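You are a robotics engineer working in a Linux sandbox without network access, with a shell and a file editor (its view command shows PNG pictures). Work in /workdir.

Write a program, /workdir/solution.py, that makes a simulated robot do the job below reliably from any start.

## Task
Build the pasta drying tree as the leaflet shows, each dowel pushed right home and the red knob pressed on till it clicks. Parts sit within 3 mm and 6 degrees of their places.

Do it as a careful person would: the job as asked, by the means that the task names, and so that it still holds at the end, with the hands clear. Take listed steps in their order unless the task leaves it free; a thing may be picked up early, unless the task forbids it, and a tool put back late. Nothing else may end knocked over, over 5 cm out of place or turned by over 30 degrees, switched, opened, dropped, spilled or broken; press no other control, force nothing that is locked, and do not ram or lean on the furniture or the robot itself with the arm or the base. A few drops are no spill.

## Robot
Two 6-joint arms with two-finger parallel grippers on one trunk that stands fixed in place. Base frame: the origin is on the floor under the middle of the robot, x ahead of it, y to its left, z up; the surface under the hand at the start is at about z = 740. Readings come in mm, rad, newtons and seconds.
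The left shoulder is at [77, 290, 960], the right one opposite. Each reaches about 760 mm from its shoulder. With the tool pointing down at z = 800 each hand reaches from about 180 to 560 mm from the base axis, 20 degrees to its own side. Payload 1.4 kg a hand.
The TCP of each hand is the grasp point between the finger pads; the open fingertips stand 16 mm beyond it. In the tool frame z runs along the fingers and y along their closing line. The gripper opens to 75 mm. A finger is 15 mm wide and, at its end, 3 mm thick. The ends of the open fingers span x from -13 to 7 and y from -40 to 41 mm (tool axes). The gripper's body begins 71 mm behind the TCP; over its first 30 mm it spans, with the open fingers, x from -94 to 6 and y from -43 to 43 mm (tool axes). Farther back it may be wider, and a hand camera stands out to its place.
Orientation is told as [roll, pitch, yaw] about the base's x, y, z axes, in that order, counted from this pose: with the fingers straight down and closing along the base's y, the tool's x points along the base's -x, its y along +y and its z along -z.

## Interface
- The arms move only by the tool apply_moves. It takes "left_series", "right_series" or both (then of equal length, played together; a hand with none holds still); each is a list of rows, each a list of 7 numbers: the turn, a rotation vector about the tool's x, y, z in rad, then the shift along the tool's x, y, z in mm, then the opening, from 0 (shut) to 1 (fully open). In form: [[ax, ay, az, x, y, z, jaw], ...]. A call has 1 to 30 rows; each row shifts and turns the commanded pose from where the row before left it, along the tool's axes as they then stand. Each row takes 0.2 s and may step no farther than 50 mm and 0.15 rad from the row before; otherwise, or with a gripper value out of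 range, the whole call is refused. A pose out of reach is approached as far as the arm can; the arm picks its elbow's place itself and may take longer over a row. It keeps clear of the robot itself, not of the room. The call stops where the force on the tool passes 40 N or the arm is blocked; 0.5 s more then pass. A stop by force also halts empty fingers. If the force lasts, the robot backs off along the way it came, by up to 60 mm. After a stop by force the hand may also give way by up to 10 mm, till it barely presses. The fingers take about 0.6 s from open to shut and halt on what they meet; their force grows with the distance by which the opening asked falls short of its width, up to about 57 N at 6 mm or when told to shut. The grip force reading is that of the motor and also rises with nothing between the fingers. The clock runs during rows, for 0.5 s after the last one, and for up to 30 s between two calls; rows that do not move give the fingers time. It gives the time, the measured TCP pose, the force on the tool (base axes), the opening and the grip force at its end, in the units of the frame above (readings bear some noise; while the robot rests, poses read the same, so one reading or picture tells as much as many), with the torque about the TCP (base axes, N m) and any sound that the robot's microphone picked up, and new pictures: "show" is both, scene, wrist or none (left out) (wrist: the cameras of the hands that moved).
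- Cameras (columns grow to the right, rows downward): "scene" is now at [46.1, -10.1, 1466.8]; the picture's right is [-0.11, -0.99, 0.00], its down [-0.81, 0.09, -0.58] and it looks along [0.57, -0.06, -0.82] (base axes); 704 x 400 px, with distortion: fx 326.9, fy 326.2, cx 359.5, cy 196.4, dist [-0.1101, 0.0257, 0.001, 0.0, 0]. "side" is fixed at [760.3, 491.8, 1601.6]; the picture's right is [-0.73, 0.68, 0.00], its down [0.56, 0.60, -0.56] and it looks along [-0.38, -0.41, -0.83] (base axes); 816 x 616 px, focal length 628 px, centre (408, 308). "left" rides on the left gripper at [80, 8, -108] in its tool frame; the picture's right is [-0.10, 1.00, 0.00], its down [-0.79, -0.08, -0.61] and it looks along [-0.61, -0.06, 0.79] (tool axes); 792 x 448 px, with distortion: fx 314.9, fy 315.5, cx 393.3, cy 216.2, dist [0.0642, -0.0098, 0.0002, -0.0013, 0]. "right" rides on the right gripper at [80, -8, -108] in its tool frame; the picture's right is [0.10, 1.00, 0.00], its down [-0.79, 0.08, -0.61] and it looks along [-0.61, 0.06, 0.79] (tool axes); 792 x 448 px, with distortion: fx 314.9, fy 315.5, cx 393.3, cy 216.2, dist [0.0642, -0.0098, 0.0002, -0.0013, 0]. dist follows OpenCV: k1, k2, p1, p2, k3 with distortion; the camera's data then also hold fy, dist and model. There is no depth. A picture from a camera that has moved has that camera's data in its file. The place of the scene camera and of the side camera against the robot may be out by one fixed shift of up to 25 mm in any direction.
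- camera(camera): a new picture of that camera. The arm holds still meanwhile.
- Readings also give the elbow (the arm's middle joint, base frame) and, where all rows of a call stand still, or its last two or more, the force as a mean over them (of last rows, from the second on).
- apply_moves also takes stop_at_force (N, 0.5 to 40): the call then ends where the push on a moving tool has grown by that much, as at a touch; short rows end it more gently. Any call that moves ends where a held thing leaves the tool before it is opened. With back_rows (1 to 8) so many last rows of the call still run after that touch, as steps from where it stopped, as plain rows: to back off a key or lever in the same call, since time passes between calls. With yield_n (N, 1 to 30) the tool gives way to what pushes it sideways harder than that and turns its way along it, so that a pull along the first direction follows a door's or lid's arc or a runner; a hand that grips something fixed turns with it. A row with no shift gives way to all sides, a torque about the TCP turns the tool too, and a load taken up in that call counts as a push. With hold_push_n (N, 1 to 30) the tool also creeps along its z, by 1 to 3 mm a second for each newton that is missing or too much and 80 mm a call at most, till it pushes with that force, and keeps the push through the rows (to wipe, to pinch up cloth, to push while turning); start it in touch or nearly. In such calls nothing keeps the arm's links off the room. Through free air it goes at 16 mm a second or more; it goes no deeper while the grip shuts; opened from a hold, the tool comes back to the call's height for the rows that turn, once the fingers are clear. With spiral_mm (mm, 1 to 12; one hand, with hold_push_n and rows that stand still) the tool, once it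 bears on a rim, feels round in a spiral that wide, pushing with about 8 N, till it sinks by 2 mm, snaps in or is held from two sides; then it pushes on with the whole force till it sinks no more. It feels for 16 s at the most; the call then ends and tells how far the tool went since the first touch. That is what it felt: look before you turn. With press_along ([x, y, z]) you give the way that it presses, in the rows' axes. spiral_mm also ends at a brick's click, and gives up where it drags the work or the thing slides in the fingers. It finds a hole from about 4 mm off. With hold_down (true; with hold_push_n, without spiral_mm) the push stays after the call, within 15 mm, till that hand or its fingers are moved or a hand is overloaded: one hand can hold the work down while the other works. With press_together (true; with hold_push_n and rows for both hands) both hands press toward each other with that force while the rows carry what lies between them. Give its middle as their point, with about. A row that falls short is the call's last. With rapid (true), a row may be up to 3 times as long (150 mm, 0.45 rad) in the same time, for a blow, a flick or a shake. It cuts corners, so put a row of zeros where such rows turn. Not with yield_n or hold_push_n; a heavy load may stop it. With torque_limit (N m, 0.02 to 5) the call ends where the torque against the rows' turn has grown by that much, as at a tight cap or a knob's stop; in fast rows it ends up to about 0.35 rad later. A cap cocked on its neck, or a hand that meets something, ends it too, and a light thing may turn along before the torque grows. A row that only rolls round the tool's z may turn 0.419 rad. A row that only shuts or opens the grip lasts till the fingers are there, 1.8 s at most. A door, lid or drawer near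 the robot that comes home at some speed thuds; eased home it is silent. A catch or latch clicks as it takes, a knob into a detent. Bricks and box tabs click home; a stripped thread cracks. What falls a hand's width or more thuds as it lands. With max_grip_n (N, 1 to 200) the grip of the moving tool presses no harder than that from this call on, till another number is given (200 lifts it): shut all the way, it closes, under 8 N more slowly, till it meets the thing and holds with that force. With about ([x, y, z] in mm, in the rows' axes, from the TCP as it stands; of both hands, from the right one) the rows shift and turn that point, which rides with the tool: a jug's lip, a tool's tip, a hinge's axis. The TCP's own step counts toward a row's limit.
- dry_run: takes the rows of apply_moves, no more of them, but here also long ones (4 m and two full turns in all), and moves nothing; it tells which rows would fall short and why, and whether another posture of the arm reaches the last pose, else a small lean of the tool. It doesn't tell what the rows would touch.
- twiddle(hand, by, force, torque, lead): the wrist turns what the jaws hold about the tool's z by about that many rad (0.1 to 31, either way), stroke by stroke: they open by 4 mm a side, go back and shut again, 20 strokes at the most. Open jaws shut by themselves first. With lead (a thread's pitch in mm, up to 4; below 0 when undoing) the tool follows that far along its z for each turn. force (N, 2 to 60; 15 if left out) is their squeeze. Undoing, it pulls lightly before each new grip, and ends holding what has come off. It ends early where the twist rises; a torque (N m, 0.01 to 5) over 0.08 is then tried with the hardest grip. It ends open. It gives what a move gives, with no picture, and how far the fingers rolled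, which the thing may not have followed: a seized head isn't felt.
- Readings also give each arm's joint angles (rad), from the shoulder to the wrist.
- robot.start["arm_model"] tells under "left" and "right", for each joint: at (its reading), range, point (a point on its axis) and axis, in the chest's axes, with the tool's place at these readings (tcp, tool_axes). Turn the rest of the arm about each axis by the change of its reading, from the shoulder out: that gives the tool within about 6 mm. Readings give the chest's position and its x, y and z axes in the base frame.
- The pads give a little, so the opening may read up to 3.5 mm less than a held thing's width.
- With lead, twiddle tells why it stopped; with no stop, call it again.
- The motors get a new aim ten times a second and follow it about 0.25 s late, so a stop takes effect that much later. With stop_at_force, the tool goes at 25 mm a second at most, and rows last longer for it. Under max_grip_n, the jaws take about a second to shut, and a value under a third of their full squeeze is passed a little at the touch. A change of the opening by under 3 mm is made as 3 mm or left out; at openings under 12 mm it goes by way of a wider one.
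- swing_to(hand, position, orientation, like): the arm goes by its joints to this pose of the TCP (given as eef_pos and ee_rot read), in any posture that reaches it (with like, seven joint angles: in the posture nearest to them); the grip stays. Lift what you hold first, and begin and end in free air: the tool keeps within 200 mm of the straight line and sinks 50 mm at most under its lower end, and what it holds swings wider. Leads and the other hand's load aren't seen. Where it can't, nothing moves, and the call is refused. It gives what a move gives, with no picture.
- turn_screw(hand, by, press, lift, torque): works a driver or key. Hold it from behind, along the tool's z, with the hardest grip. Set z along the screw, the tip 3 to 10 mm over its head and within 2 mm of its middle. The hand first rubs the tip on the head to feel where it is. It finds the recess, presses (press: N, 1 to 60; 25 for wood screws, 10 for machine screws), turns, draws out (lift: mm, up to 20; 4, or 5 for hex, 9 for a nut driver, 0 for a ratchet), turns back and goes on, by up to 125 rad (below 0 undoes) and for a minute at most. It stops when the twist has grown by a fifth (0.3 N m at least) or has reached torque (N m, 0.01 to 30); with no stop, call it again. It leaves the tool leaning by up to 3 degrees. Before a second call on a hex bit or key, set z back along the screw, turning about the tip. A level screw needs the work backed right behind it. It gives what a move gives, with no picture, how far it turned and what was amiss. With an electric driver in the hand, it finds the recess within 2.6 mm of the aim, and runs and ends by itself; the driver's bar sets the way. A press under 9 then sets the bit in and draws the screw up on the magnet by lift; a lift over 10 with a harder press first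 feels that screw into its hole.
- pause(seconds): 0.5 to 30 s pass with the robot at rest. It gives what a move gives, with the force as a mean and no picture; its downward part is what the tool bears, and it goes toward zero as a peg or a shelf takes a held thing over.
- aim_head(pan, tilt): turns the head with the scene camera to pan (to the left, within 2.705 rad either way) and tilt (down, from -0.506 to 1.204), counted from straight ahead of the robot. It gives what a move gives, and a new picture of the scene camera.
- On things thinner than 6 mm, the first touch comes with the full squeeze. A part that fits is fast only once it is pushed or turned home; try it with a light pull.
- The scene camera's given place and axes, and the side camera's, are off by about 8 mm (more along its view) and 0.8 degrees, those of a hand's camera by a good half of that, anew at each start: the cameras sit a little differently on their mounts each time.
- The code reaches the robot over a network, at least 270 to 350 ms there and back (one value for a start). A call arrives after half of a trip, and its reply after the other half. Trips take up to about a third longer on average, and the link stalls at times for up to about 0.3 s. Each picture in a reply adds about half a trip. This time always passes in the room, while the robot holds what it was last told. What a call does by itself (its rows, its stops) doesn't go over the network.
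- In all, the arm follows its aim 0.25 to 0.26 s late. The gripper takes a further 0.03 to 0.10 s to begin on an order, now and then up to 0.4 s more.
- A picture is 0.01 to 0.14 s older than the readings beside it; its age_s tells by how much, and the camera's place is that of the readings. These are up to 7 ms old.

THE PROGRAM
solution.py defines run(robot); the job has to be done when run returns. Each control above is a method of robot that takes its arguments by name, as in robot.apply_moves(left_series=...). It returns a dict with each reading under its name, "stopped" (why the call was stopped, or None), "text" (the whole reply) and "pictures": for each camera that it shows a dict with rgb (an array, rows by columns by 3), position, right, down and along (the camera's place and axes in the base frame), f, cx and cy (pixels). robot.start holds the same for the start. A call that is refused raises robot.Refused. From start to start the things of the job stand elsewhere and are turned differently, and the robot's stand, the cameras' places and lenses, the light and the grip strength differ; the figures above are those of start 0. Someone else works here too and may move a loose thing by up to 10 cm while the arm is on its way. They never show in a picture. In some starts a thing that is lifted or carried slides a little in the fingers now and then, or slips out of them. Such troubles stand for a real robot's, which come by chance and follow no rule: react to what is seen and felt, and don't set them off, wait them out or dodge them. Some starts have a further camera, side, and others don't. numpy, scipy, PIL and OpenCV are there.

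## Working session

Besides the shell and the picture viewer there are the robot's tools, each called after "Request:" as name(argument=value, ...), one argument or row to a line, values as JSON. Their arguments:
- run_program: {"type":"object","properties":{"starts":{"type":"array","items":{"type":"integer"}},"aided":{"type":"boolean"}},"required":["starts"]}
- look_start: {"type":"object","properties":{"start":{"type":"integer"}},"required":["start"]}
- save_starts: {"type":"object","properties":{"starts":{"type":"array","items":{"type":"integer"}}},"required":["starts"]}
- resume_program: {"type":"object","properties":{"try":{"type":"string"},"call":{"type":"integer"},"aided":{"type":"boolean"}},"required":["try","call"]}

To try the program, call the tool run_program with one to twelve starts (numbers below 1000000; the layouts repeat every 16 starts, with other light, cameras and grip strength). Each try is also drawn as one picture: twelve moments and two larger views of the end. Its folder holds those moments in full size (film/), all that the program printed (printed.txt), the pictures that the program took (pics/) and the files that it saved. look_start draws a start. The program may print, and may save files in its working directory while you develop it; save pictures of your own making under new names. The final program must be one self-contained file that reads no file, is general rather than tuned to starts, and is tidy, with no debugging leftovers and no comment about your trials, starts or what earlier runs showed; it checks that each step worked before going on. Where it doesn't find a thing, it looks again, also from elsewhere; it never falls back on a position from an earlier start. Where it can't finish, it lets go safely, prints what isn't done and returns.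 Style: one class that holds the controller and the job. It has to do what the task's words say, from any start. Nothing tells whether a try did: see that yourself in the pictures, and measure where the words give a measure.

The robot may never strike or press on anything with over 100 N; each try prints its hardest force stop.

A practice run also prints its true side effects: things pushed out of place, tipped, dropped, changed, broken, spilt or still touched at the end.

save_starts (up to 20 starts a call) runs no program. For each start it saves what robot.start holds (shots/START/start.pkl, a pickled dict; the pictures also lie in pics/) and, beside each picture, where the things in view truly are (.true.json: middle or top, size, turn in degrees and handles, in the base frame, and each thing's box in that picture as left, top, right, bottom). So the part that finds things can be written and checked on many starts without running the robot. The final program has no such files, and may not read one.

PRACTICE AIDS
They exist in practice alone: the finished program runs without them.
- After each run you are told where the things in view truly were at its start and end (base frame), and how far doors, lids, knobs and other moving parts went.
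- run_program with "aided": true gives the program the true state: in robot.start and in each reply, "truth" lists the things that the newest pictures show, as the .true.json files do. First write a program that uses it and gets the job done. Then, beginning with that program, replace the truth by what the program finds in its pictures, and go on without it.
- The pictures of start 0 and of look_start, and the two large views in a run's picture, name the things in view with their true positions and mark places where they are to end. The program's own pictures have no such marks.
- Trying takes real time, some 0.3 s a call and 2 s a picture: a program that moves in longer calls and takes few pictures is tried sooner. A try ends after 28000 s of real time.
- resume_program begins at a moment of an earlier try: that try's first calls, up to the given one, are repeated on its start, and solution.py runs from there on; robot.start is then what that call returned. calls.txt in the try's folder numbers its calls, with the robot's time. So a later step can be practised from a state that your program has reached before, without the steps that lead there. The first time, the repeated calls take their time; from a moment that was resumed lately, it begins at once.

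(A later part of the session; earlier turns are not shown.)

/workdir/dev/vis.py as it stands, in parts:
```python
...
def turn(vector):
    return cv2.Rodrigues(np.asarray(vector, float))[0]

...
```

```bash
cd /workdir/dev; cat fitlib.py; cat kin.py; cat base.py; cat fingerfit2.py; cat mont.py
```

```text
import sys; sys.path.insert(0,'/workdir/dev')
from vis import *
import pickle, json
np.set_printoptions(precision=2,suppress=True,linewidth=200)
def models(d):
    g=Box(**d)
    foot=shape([slab(-140,-g.notch,-25,25,0,30),slab(g.notch,140,-25,25,0,30),slab(-g.notch,g.notch,-25,25,0,g.floor),peg(g.px,g.py,g.floor,g.ptop,g.pb)])
    cross=shape([slab(-25,25,-140,-g.notch2,0,30),slab(-25,25,g.notch2,140,0,30),slab(-25,25,-g.notch2,-g.hy,g.roof,30),slab(-25,25,g.hy,g.notch2,g.roof,30),slab(-25,-g.hx,-g.hy,g.hy,g.roof,30),slab(g.hx,25,-g.hy,g.hy,g.roof,30)])
    r=g.oct/np.cos(np.pi/8)
    plain=shape([lathe([(r,0),(r,g.h1)],8,np.pi/8),peg(g.tx,g.ty,g.h1,g.ttop,g.tb)])
    drilled=shape([lathe([(r,0),(r,g.h2)],8,np.pi/8),lathe([(g.sr,g.h2),(g.sr,g.stop-1),(g.sr-1,g.stop)],24)])
    return {'pegged foot bar':foot,'cross bar':cross,'plain post':plain,'drilled post':drilled}
D=dict(notch=25.5,floor=15,px=12,py=8,ptop=56,pb=2,notch2=25.5,hx=12.5,hy=8.5,roof=15,oct=20,h1=99,tx=12,ty=8,ttop=121,tb=2,h2=165,sr=5,stop=177)
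def truth_poses(truth):
    return {t['name']:flat(t['centre'][0],t['centre'][1],t['foot_top_z'][0],np.radians(t['yaw'])) for t in truth}
def draw(view,items,out=None,sc=2,crop=None,rot=True):
    im=cv2.resize(np.clip(view.image,0,255).astype(np.uint8),None,fx=sc,fy=sc,interpolation=cv2.INTER_CUBIC)
    for uv,col in items:
        for p in uv: cv2.circle(im,tuple(int(v) for v in np.round(((p+0.5)*sc-0.5)*16)),12,col,-1,cv2.LINE_AA,4)
    if crop is not None: im=im[max(0,int(crop[1]*sc)):int(crop[3]*sc),max(0,int(crop[0]*sc)):int(crop[2]*sc)]
    if rot: im=im[::-1,::-1]
    if out: cv2.imwrite(out,im[...,::-1])
    return im
import numpy as np, pickle
from scipy.spatial.transform import Rotation as Rot
R0=np.diag([-1.,1,-1])
np.set_printoptions(precision=2,suppress=True,linewidth=200)
def rpy(r,p,y): return Rot.from_euler('xyz',[r,p,y]).as_matrix()@R0
def rod(v):
    import cv2
    return cv2.Rodrigues(np.asarray(v,float))[0]
J=[0,1,3,4,5,6]
class Arm:
    def __init__(s,m,chest=(0,0,959.9)):
        s.at=np.array(m['at'])[J]; s.lim=np.array(m['range'])[J]; s.pt=np.array(m['point'])[J]+chest; s.ax=np.array(m['axis'])[J]
        s.ax/=np.linalg.norm(s.ax,axis=1)[:,None]
        s.tcp=np.array(m['tcp'])+chest; s.R=Rot.from_matrix(np.array(m['tool_axes']).T).as_matrix()
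    def fk(s,q):
        R=np.eye(3);t=np.zeros(3);P=[];A=[]
        for i in range(6):
            P.append(R@s.pt[i]+t);A.append(R@s.ax[i])
            r=rod(s.ax[i]*(q[i]-s.at[i]))
            t=t+R@(s.pt[i]-r@s.pt[i]);R=R@r
        p=R@s.tcp+t;P=np.array(P);A=np.array(A)
        return p,R@s.R,np.vstack([np.cross(A,p-P).T,A.T]),P
    def ik(s,p,R,q=None,lim=True):
        q=s.at.copy() if q is None else q.copy()
        W=np.array([1,1,1,200,200,200.])
        for k in range(60):
            a,b,Jm,P=s.fk(q)
            e=np.r_[p-a,Rot.from_matrix(R@b.T).as_rotvec()]*W
            if np.linalg.norm(e)<0.05: break
            Jw=Jm*W[:,None]
            d=np.linalg.solve(Jw.T@Jw+25*np.eye(6),Jw.T@e)
            q=q+d*min(1,0.3/np.abs(d).max())
            if lim: q=np.clip(q,s.lim[:,0],s.lim[:,1])
        return q,np.linalg.norm(e),np.minimum(q-s.lim[:,0],s.lim[:,1]-q).min()
st=pickle.load(open('/workdir/shots/0/start.pkl','rb'))
ARM={h:Arm(st['arm_model'][h]) for h in('left','right')}
import numpy as np, cv2, pickle, json
from scipy.spatial.transform import Rotation as Rot
R0=np.diag([-1.,1,-1])
np.set_printoptions(precision=2,suppress=True,linewidth=200)
def rpy(r,p,y): return Rot.from_euler('xyz',[r,p,y]).as_matrix()@R0
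class B:
    def __init__(s,robot):
        s.r=robot; s.st=robot.start; s.jaw={'left':1.,'right':1.}; s.log=[dict(robot.start,tag='start')]
        s.cmd={h:s.pose(h) for h in s.jaw}; s.tag=''; s.f=open('notes.txt','w')
    def pose(s,h): return np.array(s.st[h+'_eef_pos'],float), rpy(*s.st[h+'_ee_rot'])
    def rec(s,res):
        s.st={**s.st,**res}; s.log.append(dict(s.st,pictures=res.get('pictures',{}),cmd=dict(s.cmd),tag=s.tag)); return res
    def rows(s,p0,Ra,p1,Rb,jaw,step=40,turn=0.13):
        rv=Rot.from_matrix(Ra.T@Rb).as_rotvec()
        n=int(max(1,np.ceil(np.linalg.norm(p1-p0)/step),np.ceil(np.linalg.norm(rv)/turn)))
        out=[];R=Ra
        for i in range(n):
            out.append(list(rv/n)+list(R.T@(p1-p0)/n)+[jaw]); R=R@Rot.from_rotvec(rv/n).as_matrix()
        return [[float(v) for v in r] for r in out]
    def go(s,h,p,R,show='none',step=40,rest=0,**k):
        p=np.array(p,float)
        p0,Ra=s.cmd[h]; s.cmd[h]=(p,R)
        rows=s.rows(p0,Ra,p,R,s.jaw[h],step)+[[0]*6+[s.jaw[h]]]*rest
        while rows:
            s.rec(s.r.apply_moves(**{h+'_series':rows[:30]},show=show if len(rows)<=30 else 'none',**k)); rows=rows[30:]
        q,Q=s.pose(h)
        print(s.tag,h,p,'err',q-p,np.degrees(Rot.from_matrix(Q@R.T).as_rotvec()),s.st['stopped'],np.array(s.st[h+'_wrist_force']),np.array(s.st[h+'_moment']),'t',s.st['clock'],file=s.f,flush=True)
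    def save(s): pickle.dump(s.log,open('log.pkl','wb'))
from fingerfit import *
# vertices: x, dy, z
V=np.array([[6.3,0.3,17.],[6.3,2,-61],[-4.5,0,17.5],[-39,0,-31],[6.3,2.2,16],[6.3,7.4,-12.8],[6.4,22.6,-49],[6.4,24,-63]])
SEG=[(0,1,.04,.8),(2,3,.08,.85),(4,5,.1,.9),(5,6,.05,.95),(6,7,.15,.8)]
def pts(V,gap,h):
    P=[];T=[];I=[]
    for side in(-1,1):
        for k,(a,b,f0,f1) in enumerate(SEG):
            n={0:24,1:16,2:8,3:18,4:6}[k]
            f=np.linspace(f0,f1,n)[:,None]
            p=V[a]+(V[b]-V[a])*f; t=np.tile(V[b]-V[a],(n,1))
            p[:,1]=side*(p[:,1]+gap/2); t[:,1]*=side
            if k==1 and gap<30: continue
            P.append(p);T.append(unit(t));I+= [(k,side*(1 if h=='left' else -1))]*n
    return np.vstack(P),np.vstack(T),np.array(I)
def proj(v,C,P,T):
    B=inverse(C);uv=project(v,carry(B,P));al=unit(project(v,carry(B,P+.2*T))-uv)
    return uv,np.c_[-al[:,1],al[:,0]]
keys=sorted({(d[0],d[1]) for d in data}); X={}
for key in keys:
    ds=[d for d in data if (d[0],d[1])==key and d[3]>70][:3]
    g=np.arange(-10.5,11,1.5);G=np.array(np.meshgrid(g,g,g)).reshape(3,-1).T;sc=0
    for s,h,v,gap,_ in ds:
        P,T,I=pts(V,gap,h);uv,nr=proj(v,MOUNT[h],P,T)
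        im=np.log(v.image+15); gx=cv2.Sobel(im,-1,1,0);gy=cv2.Sobel(im,-1,0,1)
        UV=project(v,carry(inverse(MOUNT[h]),(P[None]-G[:,None]).reshape(-1,3))).reshape(len(G),-1,2).astype(np.float32)
        m=np.zeros(UV.shape[:2])
        for o in(-2,-1,0,1,2):
            U=(UV+o*nr[None]).astype(np.float32)
            a=cv2.remap(gx,U[...,0],U[...,1],cv2.INTER_LINEAR);b=cv2.remap(gy,U[...,0],U[...,1],cv2.INTER_LINEAR)
            m=np.maximum(m,np.linalg.norm(a*nr[None,:,:1]+b*nr[None,:,1:],axis=2))
        sc=sc+np.minimum(m,1.0).mean(1)
    X[key]=np.r_[G[np.argmax(sc)],0,0,0]
def cam(key,x): M=MOUNT[key[1]]; return frame(M[:3,3]+x[:3],turn(x[3:])@M[:3,:3])
free=np.ones(V.shape,bool); V0=V.copy()
for it,(reach,sig) in enumerate([(8,4),(6,3),(5,2),(4,1.2),(3,.8),(3,.6),(2,.5),(2,.4)]):
    nv=free.sum();N=nv+6*len(keys);H=np.zeros((N,N));b=np.zeros(N);res=[];II=[]
    for s,h,v,gap,_ in data:
        key=(s,h);P,T,I=pts(V,gap,h);C=cam(key,X[key]);uv,nr=proj(v,C,P,T)
        off,st=edges(v,uv,nr,reach);k=np.argmax(np.minimum(st,25)*np.exp(-off**2/(8*sig**2)),1);o=off[np.arange(len(k)),k];ss=st[np.arange(len(k)),k]
        w=np.clip(ss/10-0.3,0,1)/(1+(o/sig)**2)**2/max(sig,.5)**2*(0.25 if s in(0,2,7,10) else 1)
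        Jm=np.zeros((len(P),N))
        for j,(a,c) in enumerate(np.argwhere(free)):
            W=V.copy();W[a,c]+=.01;Jm[:,j]=np.sum((project(v,carry(inverse(C),pts(W,gap,h)[0]))-uv)*nr,1)/.01
        for j in range(6):
            e=.01 if j<3 else 1e-4;x=X[key].copy();x[j]+=e
            Jm[:,nv+6*keys.index(key)+j]=np.sum((project(v,carry(inverse(cam(key,x)),P))-uv)*nr,1)/e
        H+=Jm.T@(Jm*w[:,None]);b+=Jm.T@(w*o);res.append(np.c_[o,ss,I])
    pw=np.r_[np.full(nv,1/5.**2),np.tile([1/4.**2]*3+[1/.007**2]*3,len(keys))]
    cur=np.r_[(V-V0)[free],np.concatenate([X[k] for k in keys])]
    d=np.linalg.solve(H+np.diag(pw),b-pw*cur);V[free]+=d[:nv]
    for i,k in enumerate(keys): X[k]=X[k]+d[nv+6*i:nv+6*i+6]
    res=np.vstack(res);print(it,np.median(np.abs(res[:,0])))
print(V)
for k in range(5):
    for sd in(-1,1):
        m=(res[:,2]==k)&(res[:,3]==sd)&(res[:,1]>8);print(k,sd,m.sum(),np.percentile(res[m,0],[10,50,90]))
A=np.array([X[k] for k in keys]);A[:,3:]=np.degrees(A[:,3:])
for k,a in list(zip(keys,A))[:6]:print(k,a)
print(A.mean(0),A.std(0))
pickle.dump({k:cam(k,X[k]) for k in keys},open('mounts.pkl','wb'))
ims=[]
for i in (0,3,4,9,14,32+3,32+14,32+40,32+61):
    s,h,v,gap,_=data[i];P,T,I=pts(V,gap,h);ims.append(draw(v,[(proj(v,cam((s,h),X[(s,h)]),P,T)[0],(255,0,255))],sc=1,crop=(90,150,720,420),rot=False))
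cv2.imwrite('/tmp/m.png',np.vstack([np.hstack(ims[i:i+3]) for i in (0,3,6)])[...,::-1])
import sys,glob
from PIL import Image,ImageDraw
# usage: mont.py out cols scale rot files...
out,cols,sc,rot=sys.argv[1],int(sys.argv[2]),float(sys.argv[3]),int(sys.argv[4])
fs=sys.argv[5:]
ims=[Image.open(f).convert('RGB').rotate(rot) for f in fs]
ims=[i.resize((int(i.width*sc),int(i.height*sc)),Image.LANCZOS) for i in ims]
w=max(i.width for i in ims);h=max(i.height for i in ims)
W=Image.new('RGB',(w*cols,h*((len(ims)+cols-1)//cols)))
for k,(i,f) in enumerate(zip(ims,fs)):
    ImageDraw.Draw(i).text((3,3),f.split('/')[-1],fill=(255,255,0))
    W.paste(i,(w*(k%cols),h*(k//cols)))
W.save(out)
```

View /workdir/start0/pics/000_scene.png

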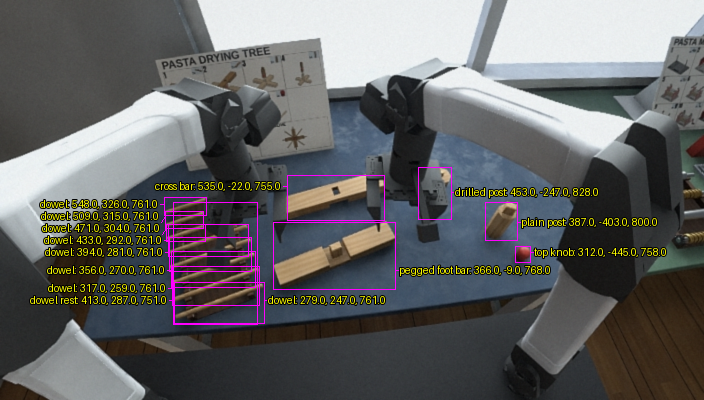

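View /workdir/start0/pics/000_side.png

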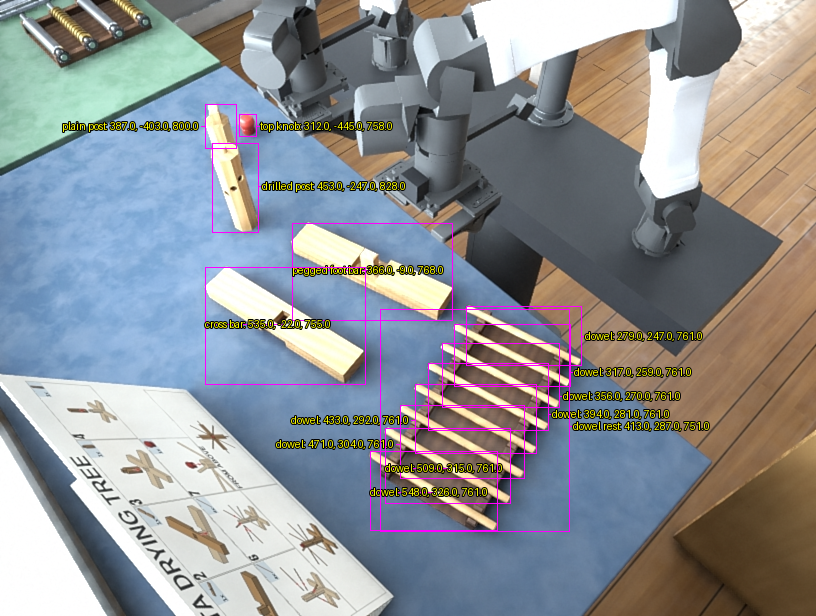

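```bash
cd /workdir/dev; cat > t.py <<'E'
from vis import *
import pickle
np.set_printoptions(precision=4,suppress=True,linewidth=200)
R0=np.diag([-1.,1,-1])
def ik(side,p,R):
    W=p-R@np.array([44,0,166.3]); d=W-np.array([60,300*side,960.])
    a=np.arctan2(d[1],d[0]); M=turn((0,0,-a))@R
    e=-np.arcsin(M[1,2]); g=np.arctan2(M[0,2],M[2,2])%(2*np.pi); f=np.arctan2(M[1,0],M[1,1])
    r=np.hypot(d[0],d[1])-20-74*np.sin(g); z=d[2]-74*np.cos(g)
    k=np.arccos((r*r+z*z-264**2-252.3**2)/(2*264*252.3))
    b=np.arctan2(r,z)-np.arctan2(252.3*np.sin(k),264+252.3*np.cos(k)); c=k+0.2402
    return np.array([a,b,c,g-b-c,e,f])
st=pickle.load(open('/workdir/shots/0/start.pkl','rb'))
for h in('left','right'): print(st['arm_model'][h]['range'],st['arm_model'][h]['at'])
rows=[]
for s in (0,2,7,10):
    L=pickle.load(open(f'/workdir/runs/006_start{s}/log.pkl','rb'))
    for h,side in(('left',1),('right',-1)):
        prev=None
        for e in L[1:]:
            p,R=e['cmd'][h]; qc=ik(side,p,R)
            q=ik(side,np.array(e[h+'_eef_pos']),Rotation.from_euler('xyz',e[h+'_ee_rot']).as_matrix()@R0)
            if prev is not None and np.abs(qc-prev).max()>0.02:
                rows.append(np.r_[s,side,qc-prev,qc-q,q,np.array(e[h+'_joint angles'])[[0,1,3,4,5,6]]])
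            prev=qc
A=np.array(rows); print(A[:3,14:]);print(A[-3:,14:]); print(e['left_eef_pos'],e['left_ee_rot'],e['left_joint angles'])
for s in (0,2,7,10):
  for side in(1,-1):
    B=A[(A[:,0]==s)&(A[:,1]==side)]
    out=[]
    for j in range(6):
        m=np.abs(B[:,2+j])>0.03
        X=np.c_[np.ones(m.sum()),np.sign(B[m,2+j])]; c=np.linalg.lstsq(X,B[m,8+j],rcond=None)[0]
        out.append('%5.1f %5.1f (%.1f)'%(1e3*c[0],1e3*c[1],1e3*np.std(B[m,8+j]-X@c)))
    print(s,side,len(B),' | '.join(out))
E
python3 t.py; python3 - <<'E'
import pickle,cv2,numpy as np
ims=[]
for s in (0,2,7,10):
    L=pickle.load(open(f'/workdir/runs/006_start{s}/log.pkl','rb'))
    for e in L[1:]:
        if 'scene' in e['pictures']: ims.append(e['pictures']['scene']['rgb']); print({k:v for k,v in e['pictures']['scene'].items() if k!='rgb'}); break
cv2.imwrite('/tmp/m.png',np.vstack([np.hstack(ims[:2]),np.hstack(ims[2:])])[...,::-1])
E
```

```text
[[-2.58309, 3.01942], [-1.53589, 2.05949], [0.0, 0.0], [0.03491, 3.05433], [-1.53589, 1.53589], [0.03491, 3.10669], [-2.05949, 2.05949]] [0.54419, 0.27751, 0.0, 1.56242, 1.29887, 1.56486, 0.54332]
[[-2.58309, 3.01942], [-1.53589, 2.05949], [0.0, 0.0], [0.03491, 3.05433], [-1.53589, 1.53589], [0.03491, 3.10669], [-2.05949, 2.05949]] [0.5339, 0.26005, 0.0, 1.58511, 1.29067, 1.56277, 0.53041]
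[[-0.2753 -0.3322  2.1857  0.7558 -0.0345 -0.1468  0.276  -0.33    2.185   0.756   1.606   0.147 ]
 [-0.4438 -0.3485  2.0367  0.8589 -0.125   0.0194  0.443  -0.347   2.037   0.859   1.695  -0.021 ]
 [-0.6677  0.342   1.5033  0.8282 -0.0543 -0.779   0.667   0.342   1.504   0.826   1.625   0.778 ]]
[[ 0.3019  0.4323  1.2629  1.3259  0.0239  0.0813  0.302   0.433   1.264   1.326   1.593   0.082 ]
 [ 0.1971 -0.1194  1.8777  1.1897  0.0366  0.1846  0.197  -0.12    1.878   1.19    1.607   0.183 ]
 [-0.9179 -0.1837  1.9118  1.2165  0.0009 -0.0156 -0.916  -0.183   1.911   1.216   1.573  -0.014 ]]
[197.8, 480.5, 995.7] [0.005, -0.194, 0.899] [-0.915, -0.182, 0.0, 1.911, 1.216, 1.573, -0.016]
0 1 14   0.4   1.7 (2.2) |   3.1   2.1 (4.4) |  -3.3   3.4 (2.7) |   0.2   2.8 (3.5) |   1.6   2.4 (3.0) |   2.7   1.4 (2.3)
0 -1 15  -0.3   2.9 (2.7) |   0.1   4.5 (2.9) |   0.6   3.9 (3.4) |  -1.2   4.6 (2.5) |  -0.2   0.8 (6.4) |  -0.2   1.1 (2.7)
2 1 14  -1.5   2.5 (1.7) |   3.8   5.5 (7.0) |  -1.8   5.0 (12.5) |   0.9   2.7 (7.0) |   0.1   2.6 (2.7) |   0.1   2.7 (3.0)
2 -1 15  -1.2   4.1 (4.3) |  -0.1   3.1 (4.8) |   0.7   5.1 (5.5) |  -3.5   3.7 (3.7) |  -2.6   1.4 (4.6) |  -0.9   5.9 (4.1)
7 1 14   0.0   2.4 (1.5) |  -1.5   3.5 (6.3) |   1.1   3.6 (8.2) |  -1.4   3.3 (5.4) |   2.0   2.4 (4.0) |   1.4   4.8 (2.5)
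7 -1 15  -0.8   2.9 (2.3) |  -0.8   4.3 (3.5) |  -1.5   4.5 (4.7) |   0.1   3.2 (5.0) |  -0.2   4.0 (3.9) |   0.1   4.2 (2.7)
10 1 14  -3.0   2.4 (4.5) |   1.5   6.2 (5.8) |  -6.5   1.1 (11.3) |   4.6  -1.9 (8.0) |  -4.2   6.8 (2.9) |  -0.6   2.9 (4.9)
10 -1 15  -1.7  -0.5 (5.1) |   5.1   5.2 (6.2) |  -5.0   6.8 (9.3) |   1.5   4.1 (5.9) |  -2.7   2.8 (4.1) |   0.1   4.7 (5.0)
{'position': array([ 4.2800e+01, -1.0000e-01,  1.4629e+03]), 'right': array([-0.0017, -1.    ,  0.    ]), 'down': array([-0.8416,  0.0014, -0.54  ]), 'along': array([ 0.54  , -0.0009, -0.8416]), 'f': 326.9, 'cx': 359.5, 'cy': 196.4, 'fy': 326.2, 'dist': array([-0.1101,  0.0257,  0.001 ,  0.    ,  0.    ]), 'model': 'radial', 'age_s': 0.04}
{'position': array([ 4.2700e+01, -1.0000e-01,  1.4628e+03]), 'right': array([-0.001, -1.   ,  0.   ]), 'down': array([-0.8424,  0.0009, -0.5389]), 'along': array([ 5.389e-01, -5.000e-04, -8.424e-01]), 'f': 290.6, 'cx': 359.5, 'cy': 196.4, 'fy': 289.9, 'dist': array([-0.1101,  0.0257,  0.001 ,  0.    ,  0.    ]), 'model': 'radial', 'age_s': 0.04}
{'position': array([  42.7,    0. , 1462.8]), 'right': array([ 2.e-04, -1.e+00,  0.e+00]), 'down': array([-8.422e-01, -1.000e-04, -5.391e-01]), 'along': array([ 5.391e-01,  1.000e-04, -8.422e-01]), 'f': 313.6, 'cx': 359.5, 'cy': 196.4, 'fy': 312.9, 'dist': array([-0.1101,  0.0257,  0.001 ,  0.    ,  0.    ]), 'model': 'radial', 'age_s': 0.1}
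{'position': array([  42.8,    0. , 1462.8]), 'right': array([-1.e-04, -1.e+00,  0.e+00]), 'down': array([-8.418e-01,  1.000e-04, -5.398e-01]), 'along': array([ 5.398e-01, -1.000e-04, -8.418e-01]), 'f': 351.8, 'cx': 359.5, 'cy': 196.4, 'fy': 351.0, 'dist': array([-0.1101,  0.0257,  0.001 ,  0.    ,  0.    ]), 'model': 'radial', 'age_s': 0.026}
```

View /tmp/m.png

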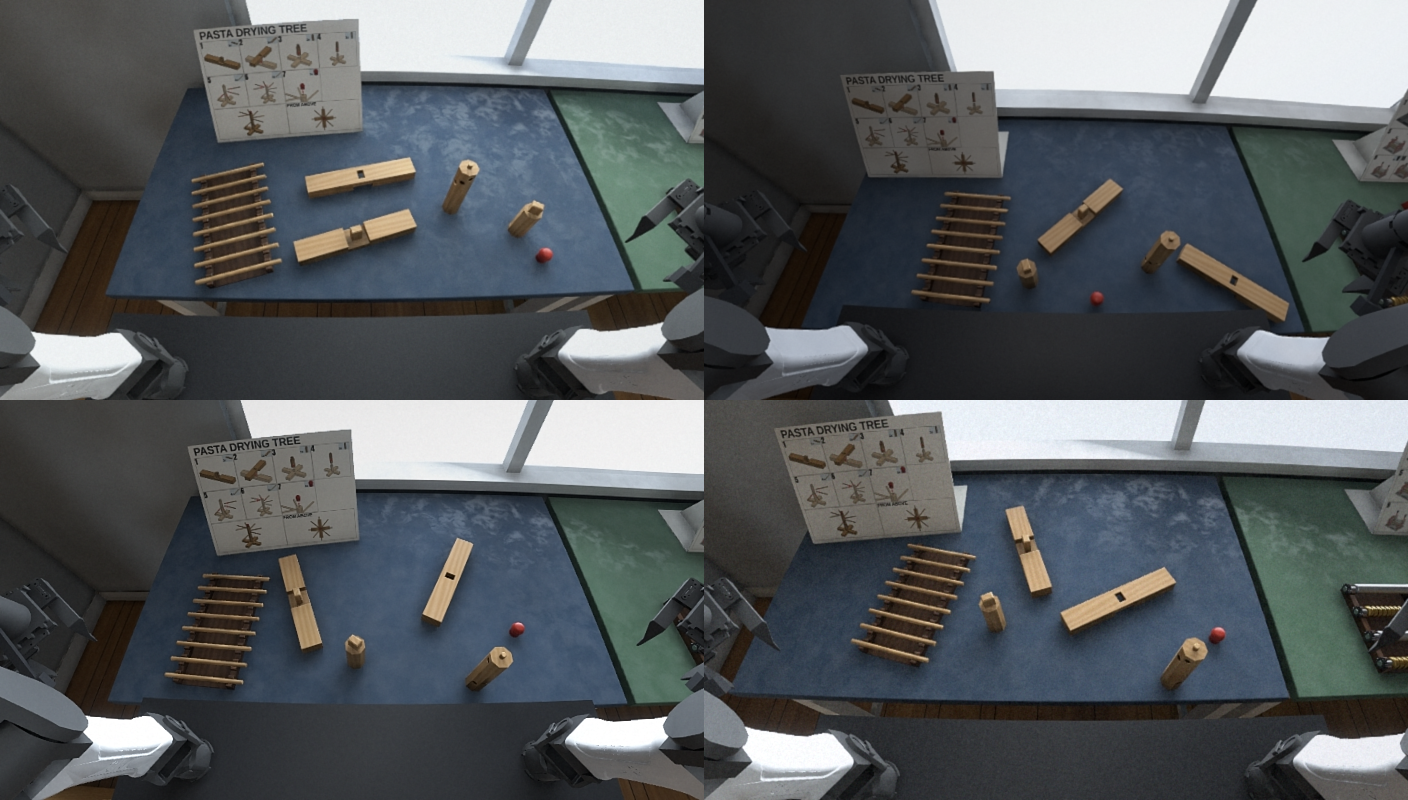

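```bash
cd /workdir/dev; cat > t2.py <<'E'
exec(open('t.py').read().split("st=pickle")[0])
import kin
np.set_printoptions(precision=1,suppress=True,linewidth=200)
K=np.array([80,80,80,10,10,10.])
def jac(side,q):
    a,b,c,d,e,f=q; Z=turn((0,0,a)); base=np.array([60,300*side,960.]); y=Z[:,1]
    p2=base+Z@[20,0,0]; p3=p2+Z@[264*np.sin(b),0,264*np.cos(b)]; k=b+c-.2402; p4=p3+252.3*Z@[np.sin(k),0,np.cos(k)]
    L=Z@turn((0,b+c+d,0)); W=p4+74*L[:,2]; R=L@turn((e,0,0))@turn((0,0,f)); p=W+R@[44,0,166.3]
    P=np.array([base,p2,p3,p4,W,W]);A=np.array([[0,0,1],y,y,y,L[:,0],R[:,2]])
    return np.vstack([np.cross(A,p-P).T/1000,A.T])
for run in ('006_start0','006_start7','007_start4'):
    L=pickle.load(open(f'/workdir/runs/{run}/log.pkl','rb'))
    for h,side in(('left',1),('right',-1)):
        X=[]
        for e in L[1:]:
            p,R=e['cmd'][h]; qc=ik(side,p,R)
            q=ik(side,np.array(e[h+'_eef_pos']),Rotation.from_euler('xyz',e[h+'_ee_rot']).as_matrix()@R0)
            W=np.r_[e[h+'_wrist_force'],e[h+'_moment']]
            X.append(np.r_[qc-q,-jac(side,q).T@W/K]*1e3)
        X=np.array(X); print(run,h,len(X),X[:,:6].std(0),X[:,6:].std(0),(X[:,:6]-X[:,6:]).std(0),(X[:,:6]-X[:,6:]).mean(0))
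        if '007' in run and X[:,:6].std(0).max()>10: print(X[:30])
E
python3 t2.py; cat /workdir/runs/007_start4/calls.txt | head -40; cat /workdir/shots/0/pics/000_scene.true.json | head -c 1500
```

```text
006_start0 left 31 [2.6 4.  3.4 3.6 2.7 2.8] [ 2.4  2.3  4.5 21.8 11.3  4.3] [ 3.5  5.1  3.8 22.7 11.2  5.5] [-1.2  4.  -5.7 -2.1  2.2  0.7]
006_start0 right 31 [2.8 3.9 3.7 3.7 4.8 2.7] [ 2.2  1.3  3.9 20.8  9.5  3.3] [ 3.4  4.7  3.5 21.8 11.   4.3] [-1.1 -1.7  3.1  7.3 -3.9  0.4]
006_start7 left 31 [2.7 5.8 6.7 4.6 4.3 4.6] [ 1.9  2.1  3.1 14.4  7.6  3.8] [ 2.9  6.   6.4 15.9  9.5  5.3] [ 0.4  2.1 -0.9 -0.9  7.3  3. ]
006_start7 right 31 [2.9 3.8 4.7 4.8 3.7 3.7] [ 2.   2.2  4.  21.4 10.7  3.6] [ 3.4  4.7  5.  21.7 11.3  4.8] [-0.  -1.4  1.5  2.5 -3.8  2.1]
007_start4 left 79 [0. 0. 0. 0. 0. 0.] [ 1.6  1.5  2.2 11.7  8.4  3. ] [ 1.6  1.5  2.2 11.7  8.4  3. ] [ 0.4 -0.   0.1  1.6 -2.1  0.2]
007_start4 right 79 [ 4.  50.8 15.4 72.6 10.6  9.3] [ 4.  41.4 14.3 54.1 17.2 10.3] [ 4.1 42.  13.9 61.8  9.5  4.6] [  0.1 -14.   -7.7  13.2  -2.6   2.1]
[[  3.2   0.8   5.   -0.1   7.9  -1.3   1.   -1.7 -10.4 -79.8  -2.5   4.7]
 [ -1.7  11.7 -12.1  -2.3  -5.7  -2.1  -2.    0.   -8.1 -64.3   6.5 -10. ]
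 [ -2.3   4.8  -0.2   3.1  -3.6  -0.5   0.7   2.1   3.8  15.9  -2.1  -0.3]
 [ -4.5   5.6  -4.5   3.3  -3.9  -2.1   4.   -2.3  -1.4   2.5 -13.8   2.7]
 [ -1.9   6.4  -7.9   5.5  -3.2   0.5   0.2  -4.  -10.4 -57.8  -1.6  -6.9]
 [ -3.3   8.5 -10.9   9.3  -4.4  -1.2  -1.3  -0.3  -2.1 -10.6   2.5  -6.2]
 [ -4.2   6.3  -7.6   8.   -3.8   0.7  -2.5  -3.4 -11.4 -63.7   7.4  -7.1]
 [ -2.2   9.7 -12.8   9.6  -3.5   1.8   0.9   1.9  -2.4 -23.8  -5.2  -3.9]
 [ -1.4   6.5  -6.2   6.1  -3.3   2.5  -2.5 -10.2 -13.8 -53.    4.   -5.2]
 [ -5.5   5.7  -4.6   5.7  -4.2  -0.6   3.1   2.1   7.6  44.5 -10.4   5.3]
 [ -2.7   0.1   2.9   2.   -4.9   0.6  -2.1   4.5   6.1  23.7   4.3   2.1]
 [ -1.9  -3.1  -1.7   2.9  -2.9   1.3   0.5   2.6   2.2   4.7  -2.5   1. ]
 [ -1.8  -4.9   2.2  -1.9  -4.3   1.8   1.7   0.4   0.7   4.5  -5.5  -0.3]
 [ -1.   -4.6   0.9  -1.2  -3.8   3.6  -0.1  -1.9  -0.6   4.7  -1.8   2. ]
 [  0.6  -4.6   1.   -1.4  -3.4   5.1  -1.    2.8   2.2   2.9   4.2  -4.9]
 [  1.2  -4.9   1.9  -1.9  -1.3   7.6  -2.3   2.    4.5  24.1   5.2   0.1]
 [  2.5  -4.6   1.4  -2.   -1.    8.9  -1.6   3.7   4.6  17.1   2.5   2. ]
 [  4.4  -4.5   0.8  -1.7  -0.5  10.7   1.9  -0.6   3.   22.4  -6.6   4.5]
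 [  1.8  -4.1   0.1  -1.1  -1.2   8.1  -0.8   2.1   5.2  28.    2.4   5. ]
 [  1.1  -4.3   0.6  -1.4  -1.    5.6  -1.4  -0.    2.9  18.4   4.    0.6]
 [  1.1  -4.2   0.7  -1.6  -1.3   4.6  -2.    1.9   5.2  29.7   5.7  -1.5]
 [ -1.   -3.5  -0.9   0.5  -3.6   2.4   2.6  -1.5  -0.8  -0.3  -5.8   0.1]
 [ -2.6  -2.8  -4.    3.3  -4.    0.9   1.5   3.    6.4  30.4  -7.8   4.4]
 [ -5.6  -4.3  -3.8   2.7  -4.9   1.2   7.3   1.9   9.4  54.1 -24.3  10.1]
 [ -1.9  -6.4  -5.1   3.5  -4.2   1.2  -2.2  -3.7  -2.2  -0.5   6.    0.7]
 [ -2.5  -3.3  -8.3   6.3  -4.9   1.3  -0.2  -4.9  -2.7   1.2   1.9  -2.3]
 [ -1.5  -6.1  -8.8   8.5  -2.9   2.4   1.7  -5.3  -4.7 -11.7  -1.   -2.9]
 [ -1.1  -6.7  -5.6   4.1  -4.    2.    0.4  -8.2 -12.3 -47.8   1.7  -7.3]
 [ -3.4  -3.7  -5.    2.9  -4.    1.4  -2.1   0.5   7.3  46.1   5.9   3.6]
 [ -2.2  -3.1  -2.9  -0.3  -3.1   1.6   0.7   1.3   1.    3.5  -1.1  -1.4]]
1 1.4 s apply_moves
2 3.4 s apply_moves
3 5.1 s apply_moves
4 6.1 s apply_moves
5 7.2 s apply_moves
6 8.3 s apply_moves
7 9.4 s apply_moves
8 10.4 s apply_moves
9 11.5 s apply_moves
10 12.6 s apply_moves
11 13.7 s apply_moves
12 14.8 s apply_moves
13 15.8 s apply_moves
14 16.9 s apply_moves
15 18.0 s apply_moves
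16 19.1 s apply_moves
17 20.1 s apply_moves
18 21.2 s apply_moves
19 22.3 s apply_moves
20 23.3 s apply_moves
21 24.4 s apply_moves
22 25.4 s apply_moves
23 26.5 s apply_moves
24 27.6 s apply_moves
25 28.6 s apply_moves
26 29.7 s apply_moves
27 30.8 s apply_moves
28 31.8 s apply_moves
29 32.9 s apply_moves
30 34.0 s apply_moves
31 35.1 s apply_moves
32 36.1 s apply_moves
33 37.2 s apply_moves
34 38.3 s apply_moves
35 40.8 s apply_moves
36 41.9 s apply_moves
37 43.0 s apply_moves
38 45.4 s apply_moves
39 46.5 s apply_moves
40 47.5 s apply_moves
{"time_s": 0.0, "things": [{"name": "pegged foot bar", "centre": [366.0, -9.0, 768.0], "size": [280.0, 50.0, 56.0], "yaw": 108.0, "tilt": 0, "foot_top_z": [740.0, 796.0], "box": [273, 222, 395, 289]}, {"name": "cross bar", "centre": [535.0, -22.0, 755.0], "size": [50.0, 280.0, 30.0], "yaw": -167.0, "tilt": 0, "foot_top_z": [740.0, 770.0], "box": [287, 175, 384, 220]}, {"name": "plain post", "centre": [387.0, -403.0, 800.0], "size": [40.0, 40.0, 121.0], "yaw": 62.0, "tilt": 0, "foot_top_z": [740.0, 861.0], "box": [485, 202, 517, 240]}, {"name": "drilled post", "centre": [453.0, -247.0, 828.0], "size": [40.0, 40.0, 177.0], "yaw": -32.0, "tilt": 0, "foot_top_z": [740.0, 917.0], "box": [418, 167, 451, 219]}, {"name": "dowel", "centre": [279.0, 247.0, 761.0], "size": [190.0, 10.0, 10.0], "yaw": -74.0, "tilt": 0, "foot_top_z": [756.0, 766.0], "box": [174, 282, 264, 323]}, {"name": "dowel", "centre": [317.0, 259.0, 761.0], "size": [190.0, 10.0, 10.0], "yaw": -74.0, "tilt": 0, "foot_top_z": [756.0, 766.0], "box": [172, 266, 259, 305]}, {"name": "dowel", "centre": [356.0, 270.0, 761.0], "size": [190.0, 10.0, 10.0], "yaw": -74.0, "tilt": 0, "foot_top_z": [756.0, 766.0], "box": [171, 251, 255, 287]}, {"name": "dowel", "centre": [394.0, 281.0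, 761.0], "size": [190.0, 10.0, 10.0], "yaw": -74.0, "tilt": 0, "foot_top_z": [756.0, 766.0], "box": [169, 237, 251, 271]}, {"name": "dowel", "centre": [433.0, 292.0, 761.0], "size": [190.0, 10.0, 10.0], "yaw": -74.0, "tilt": 0, "foot_top_z": [756.0,
```

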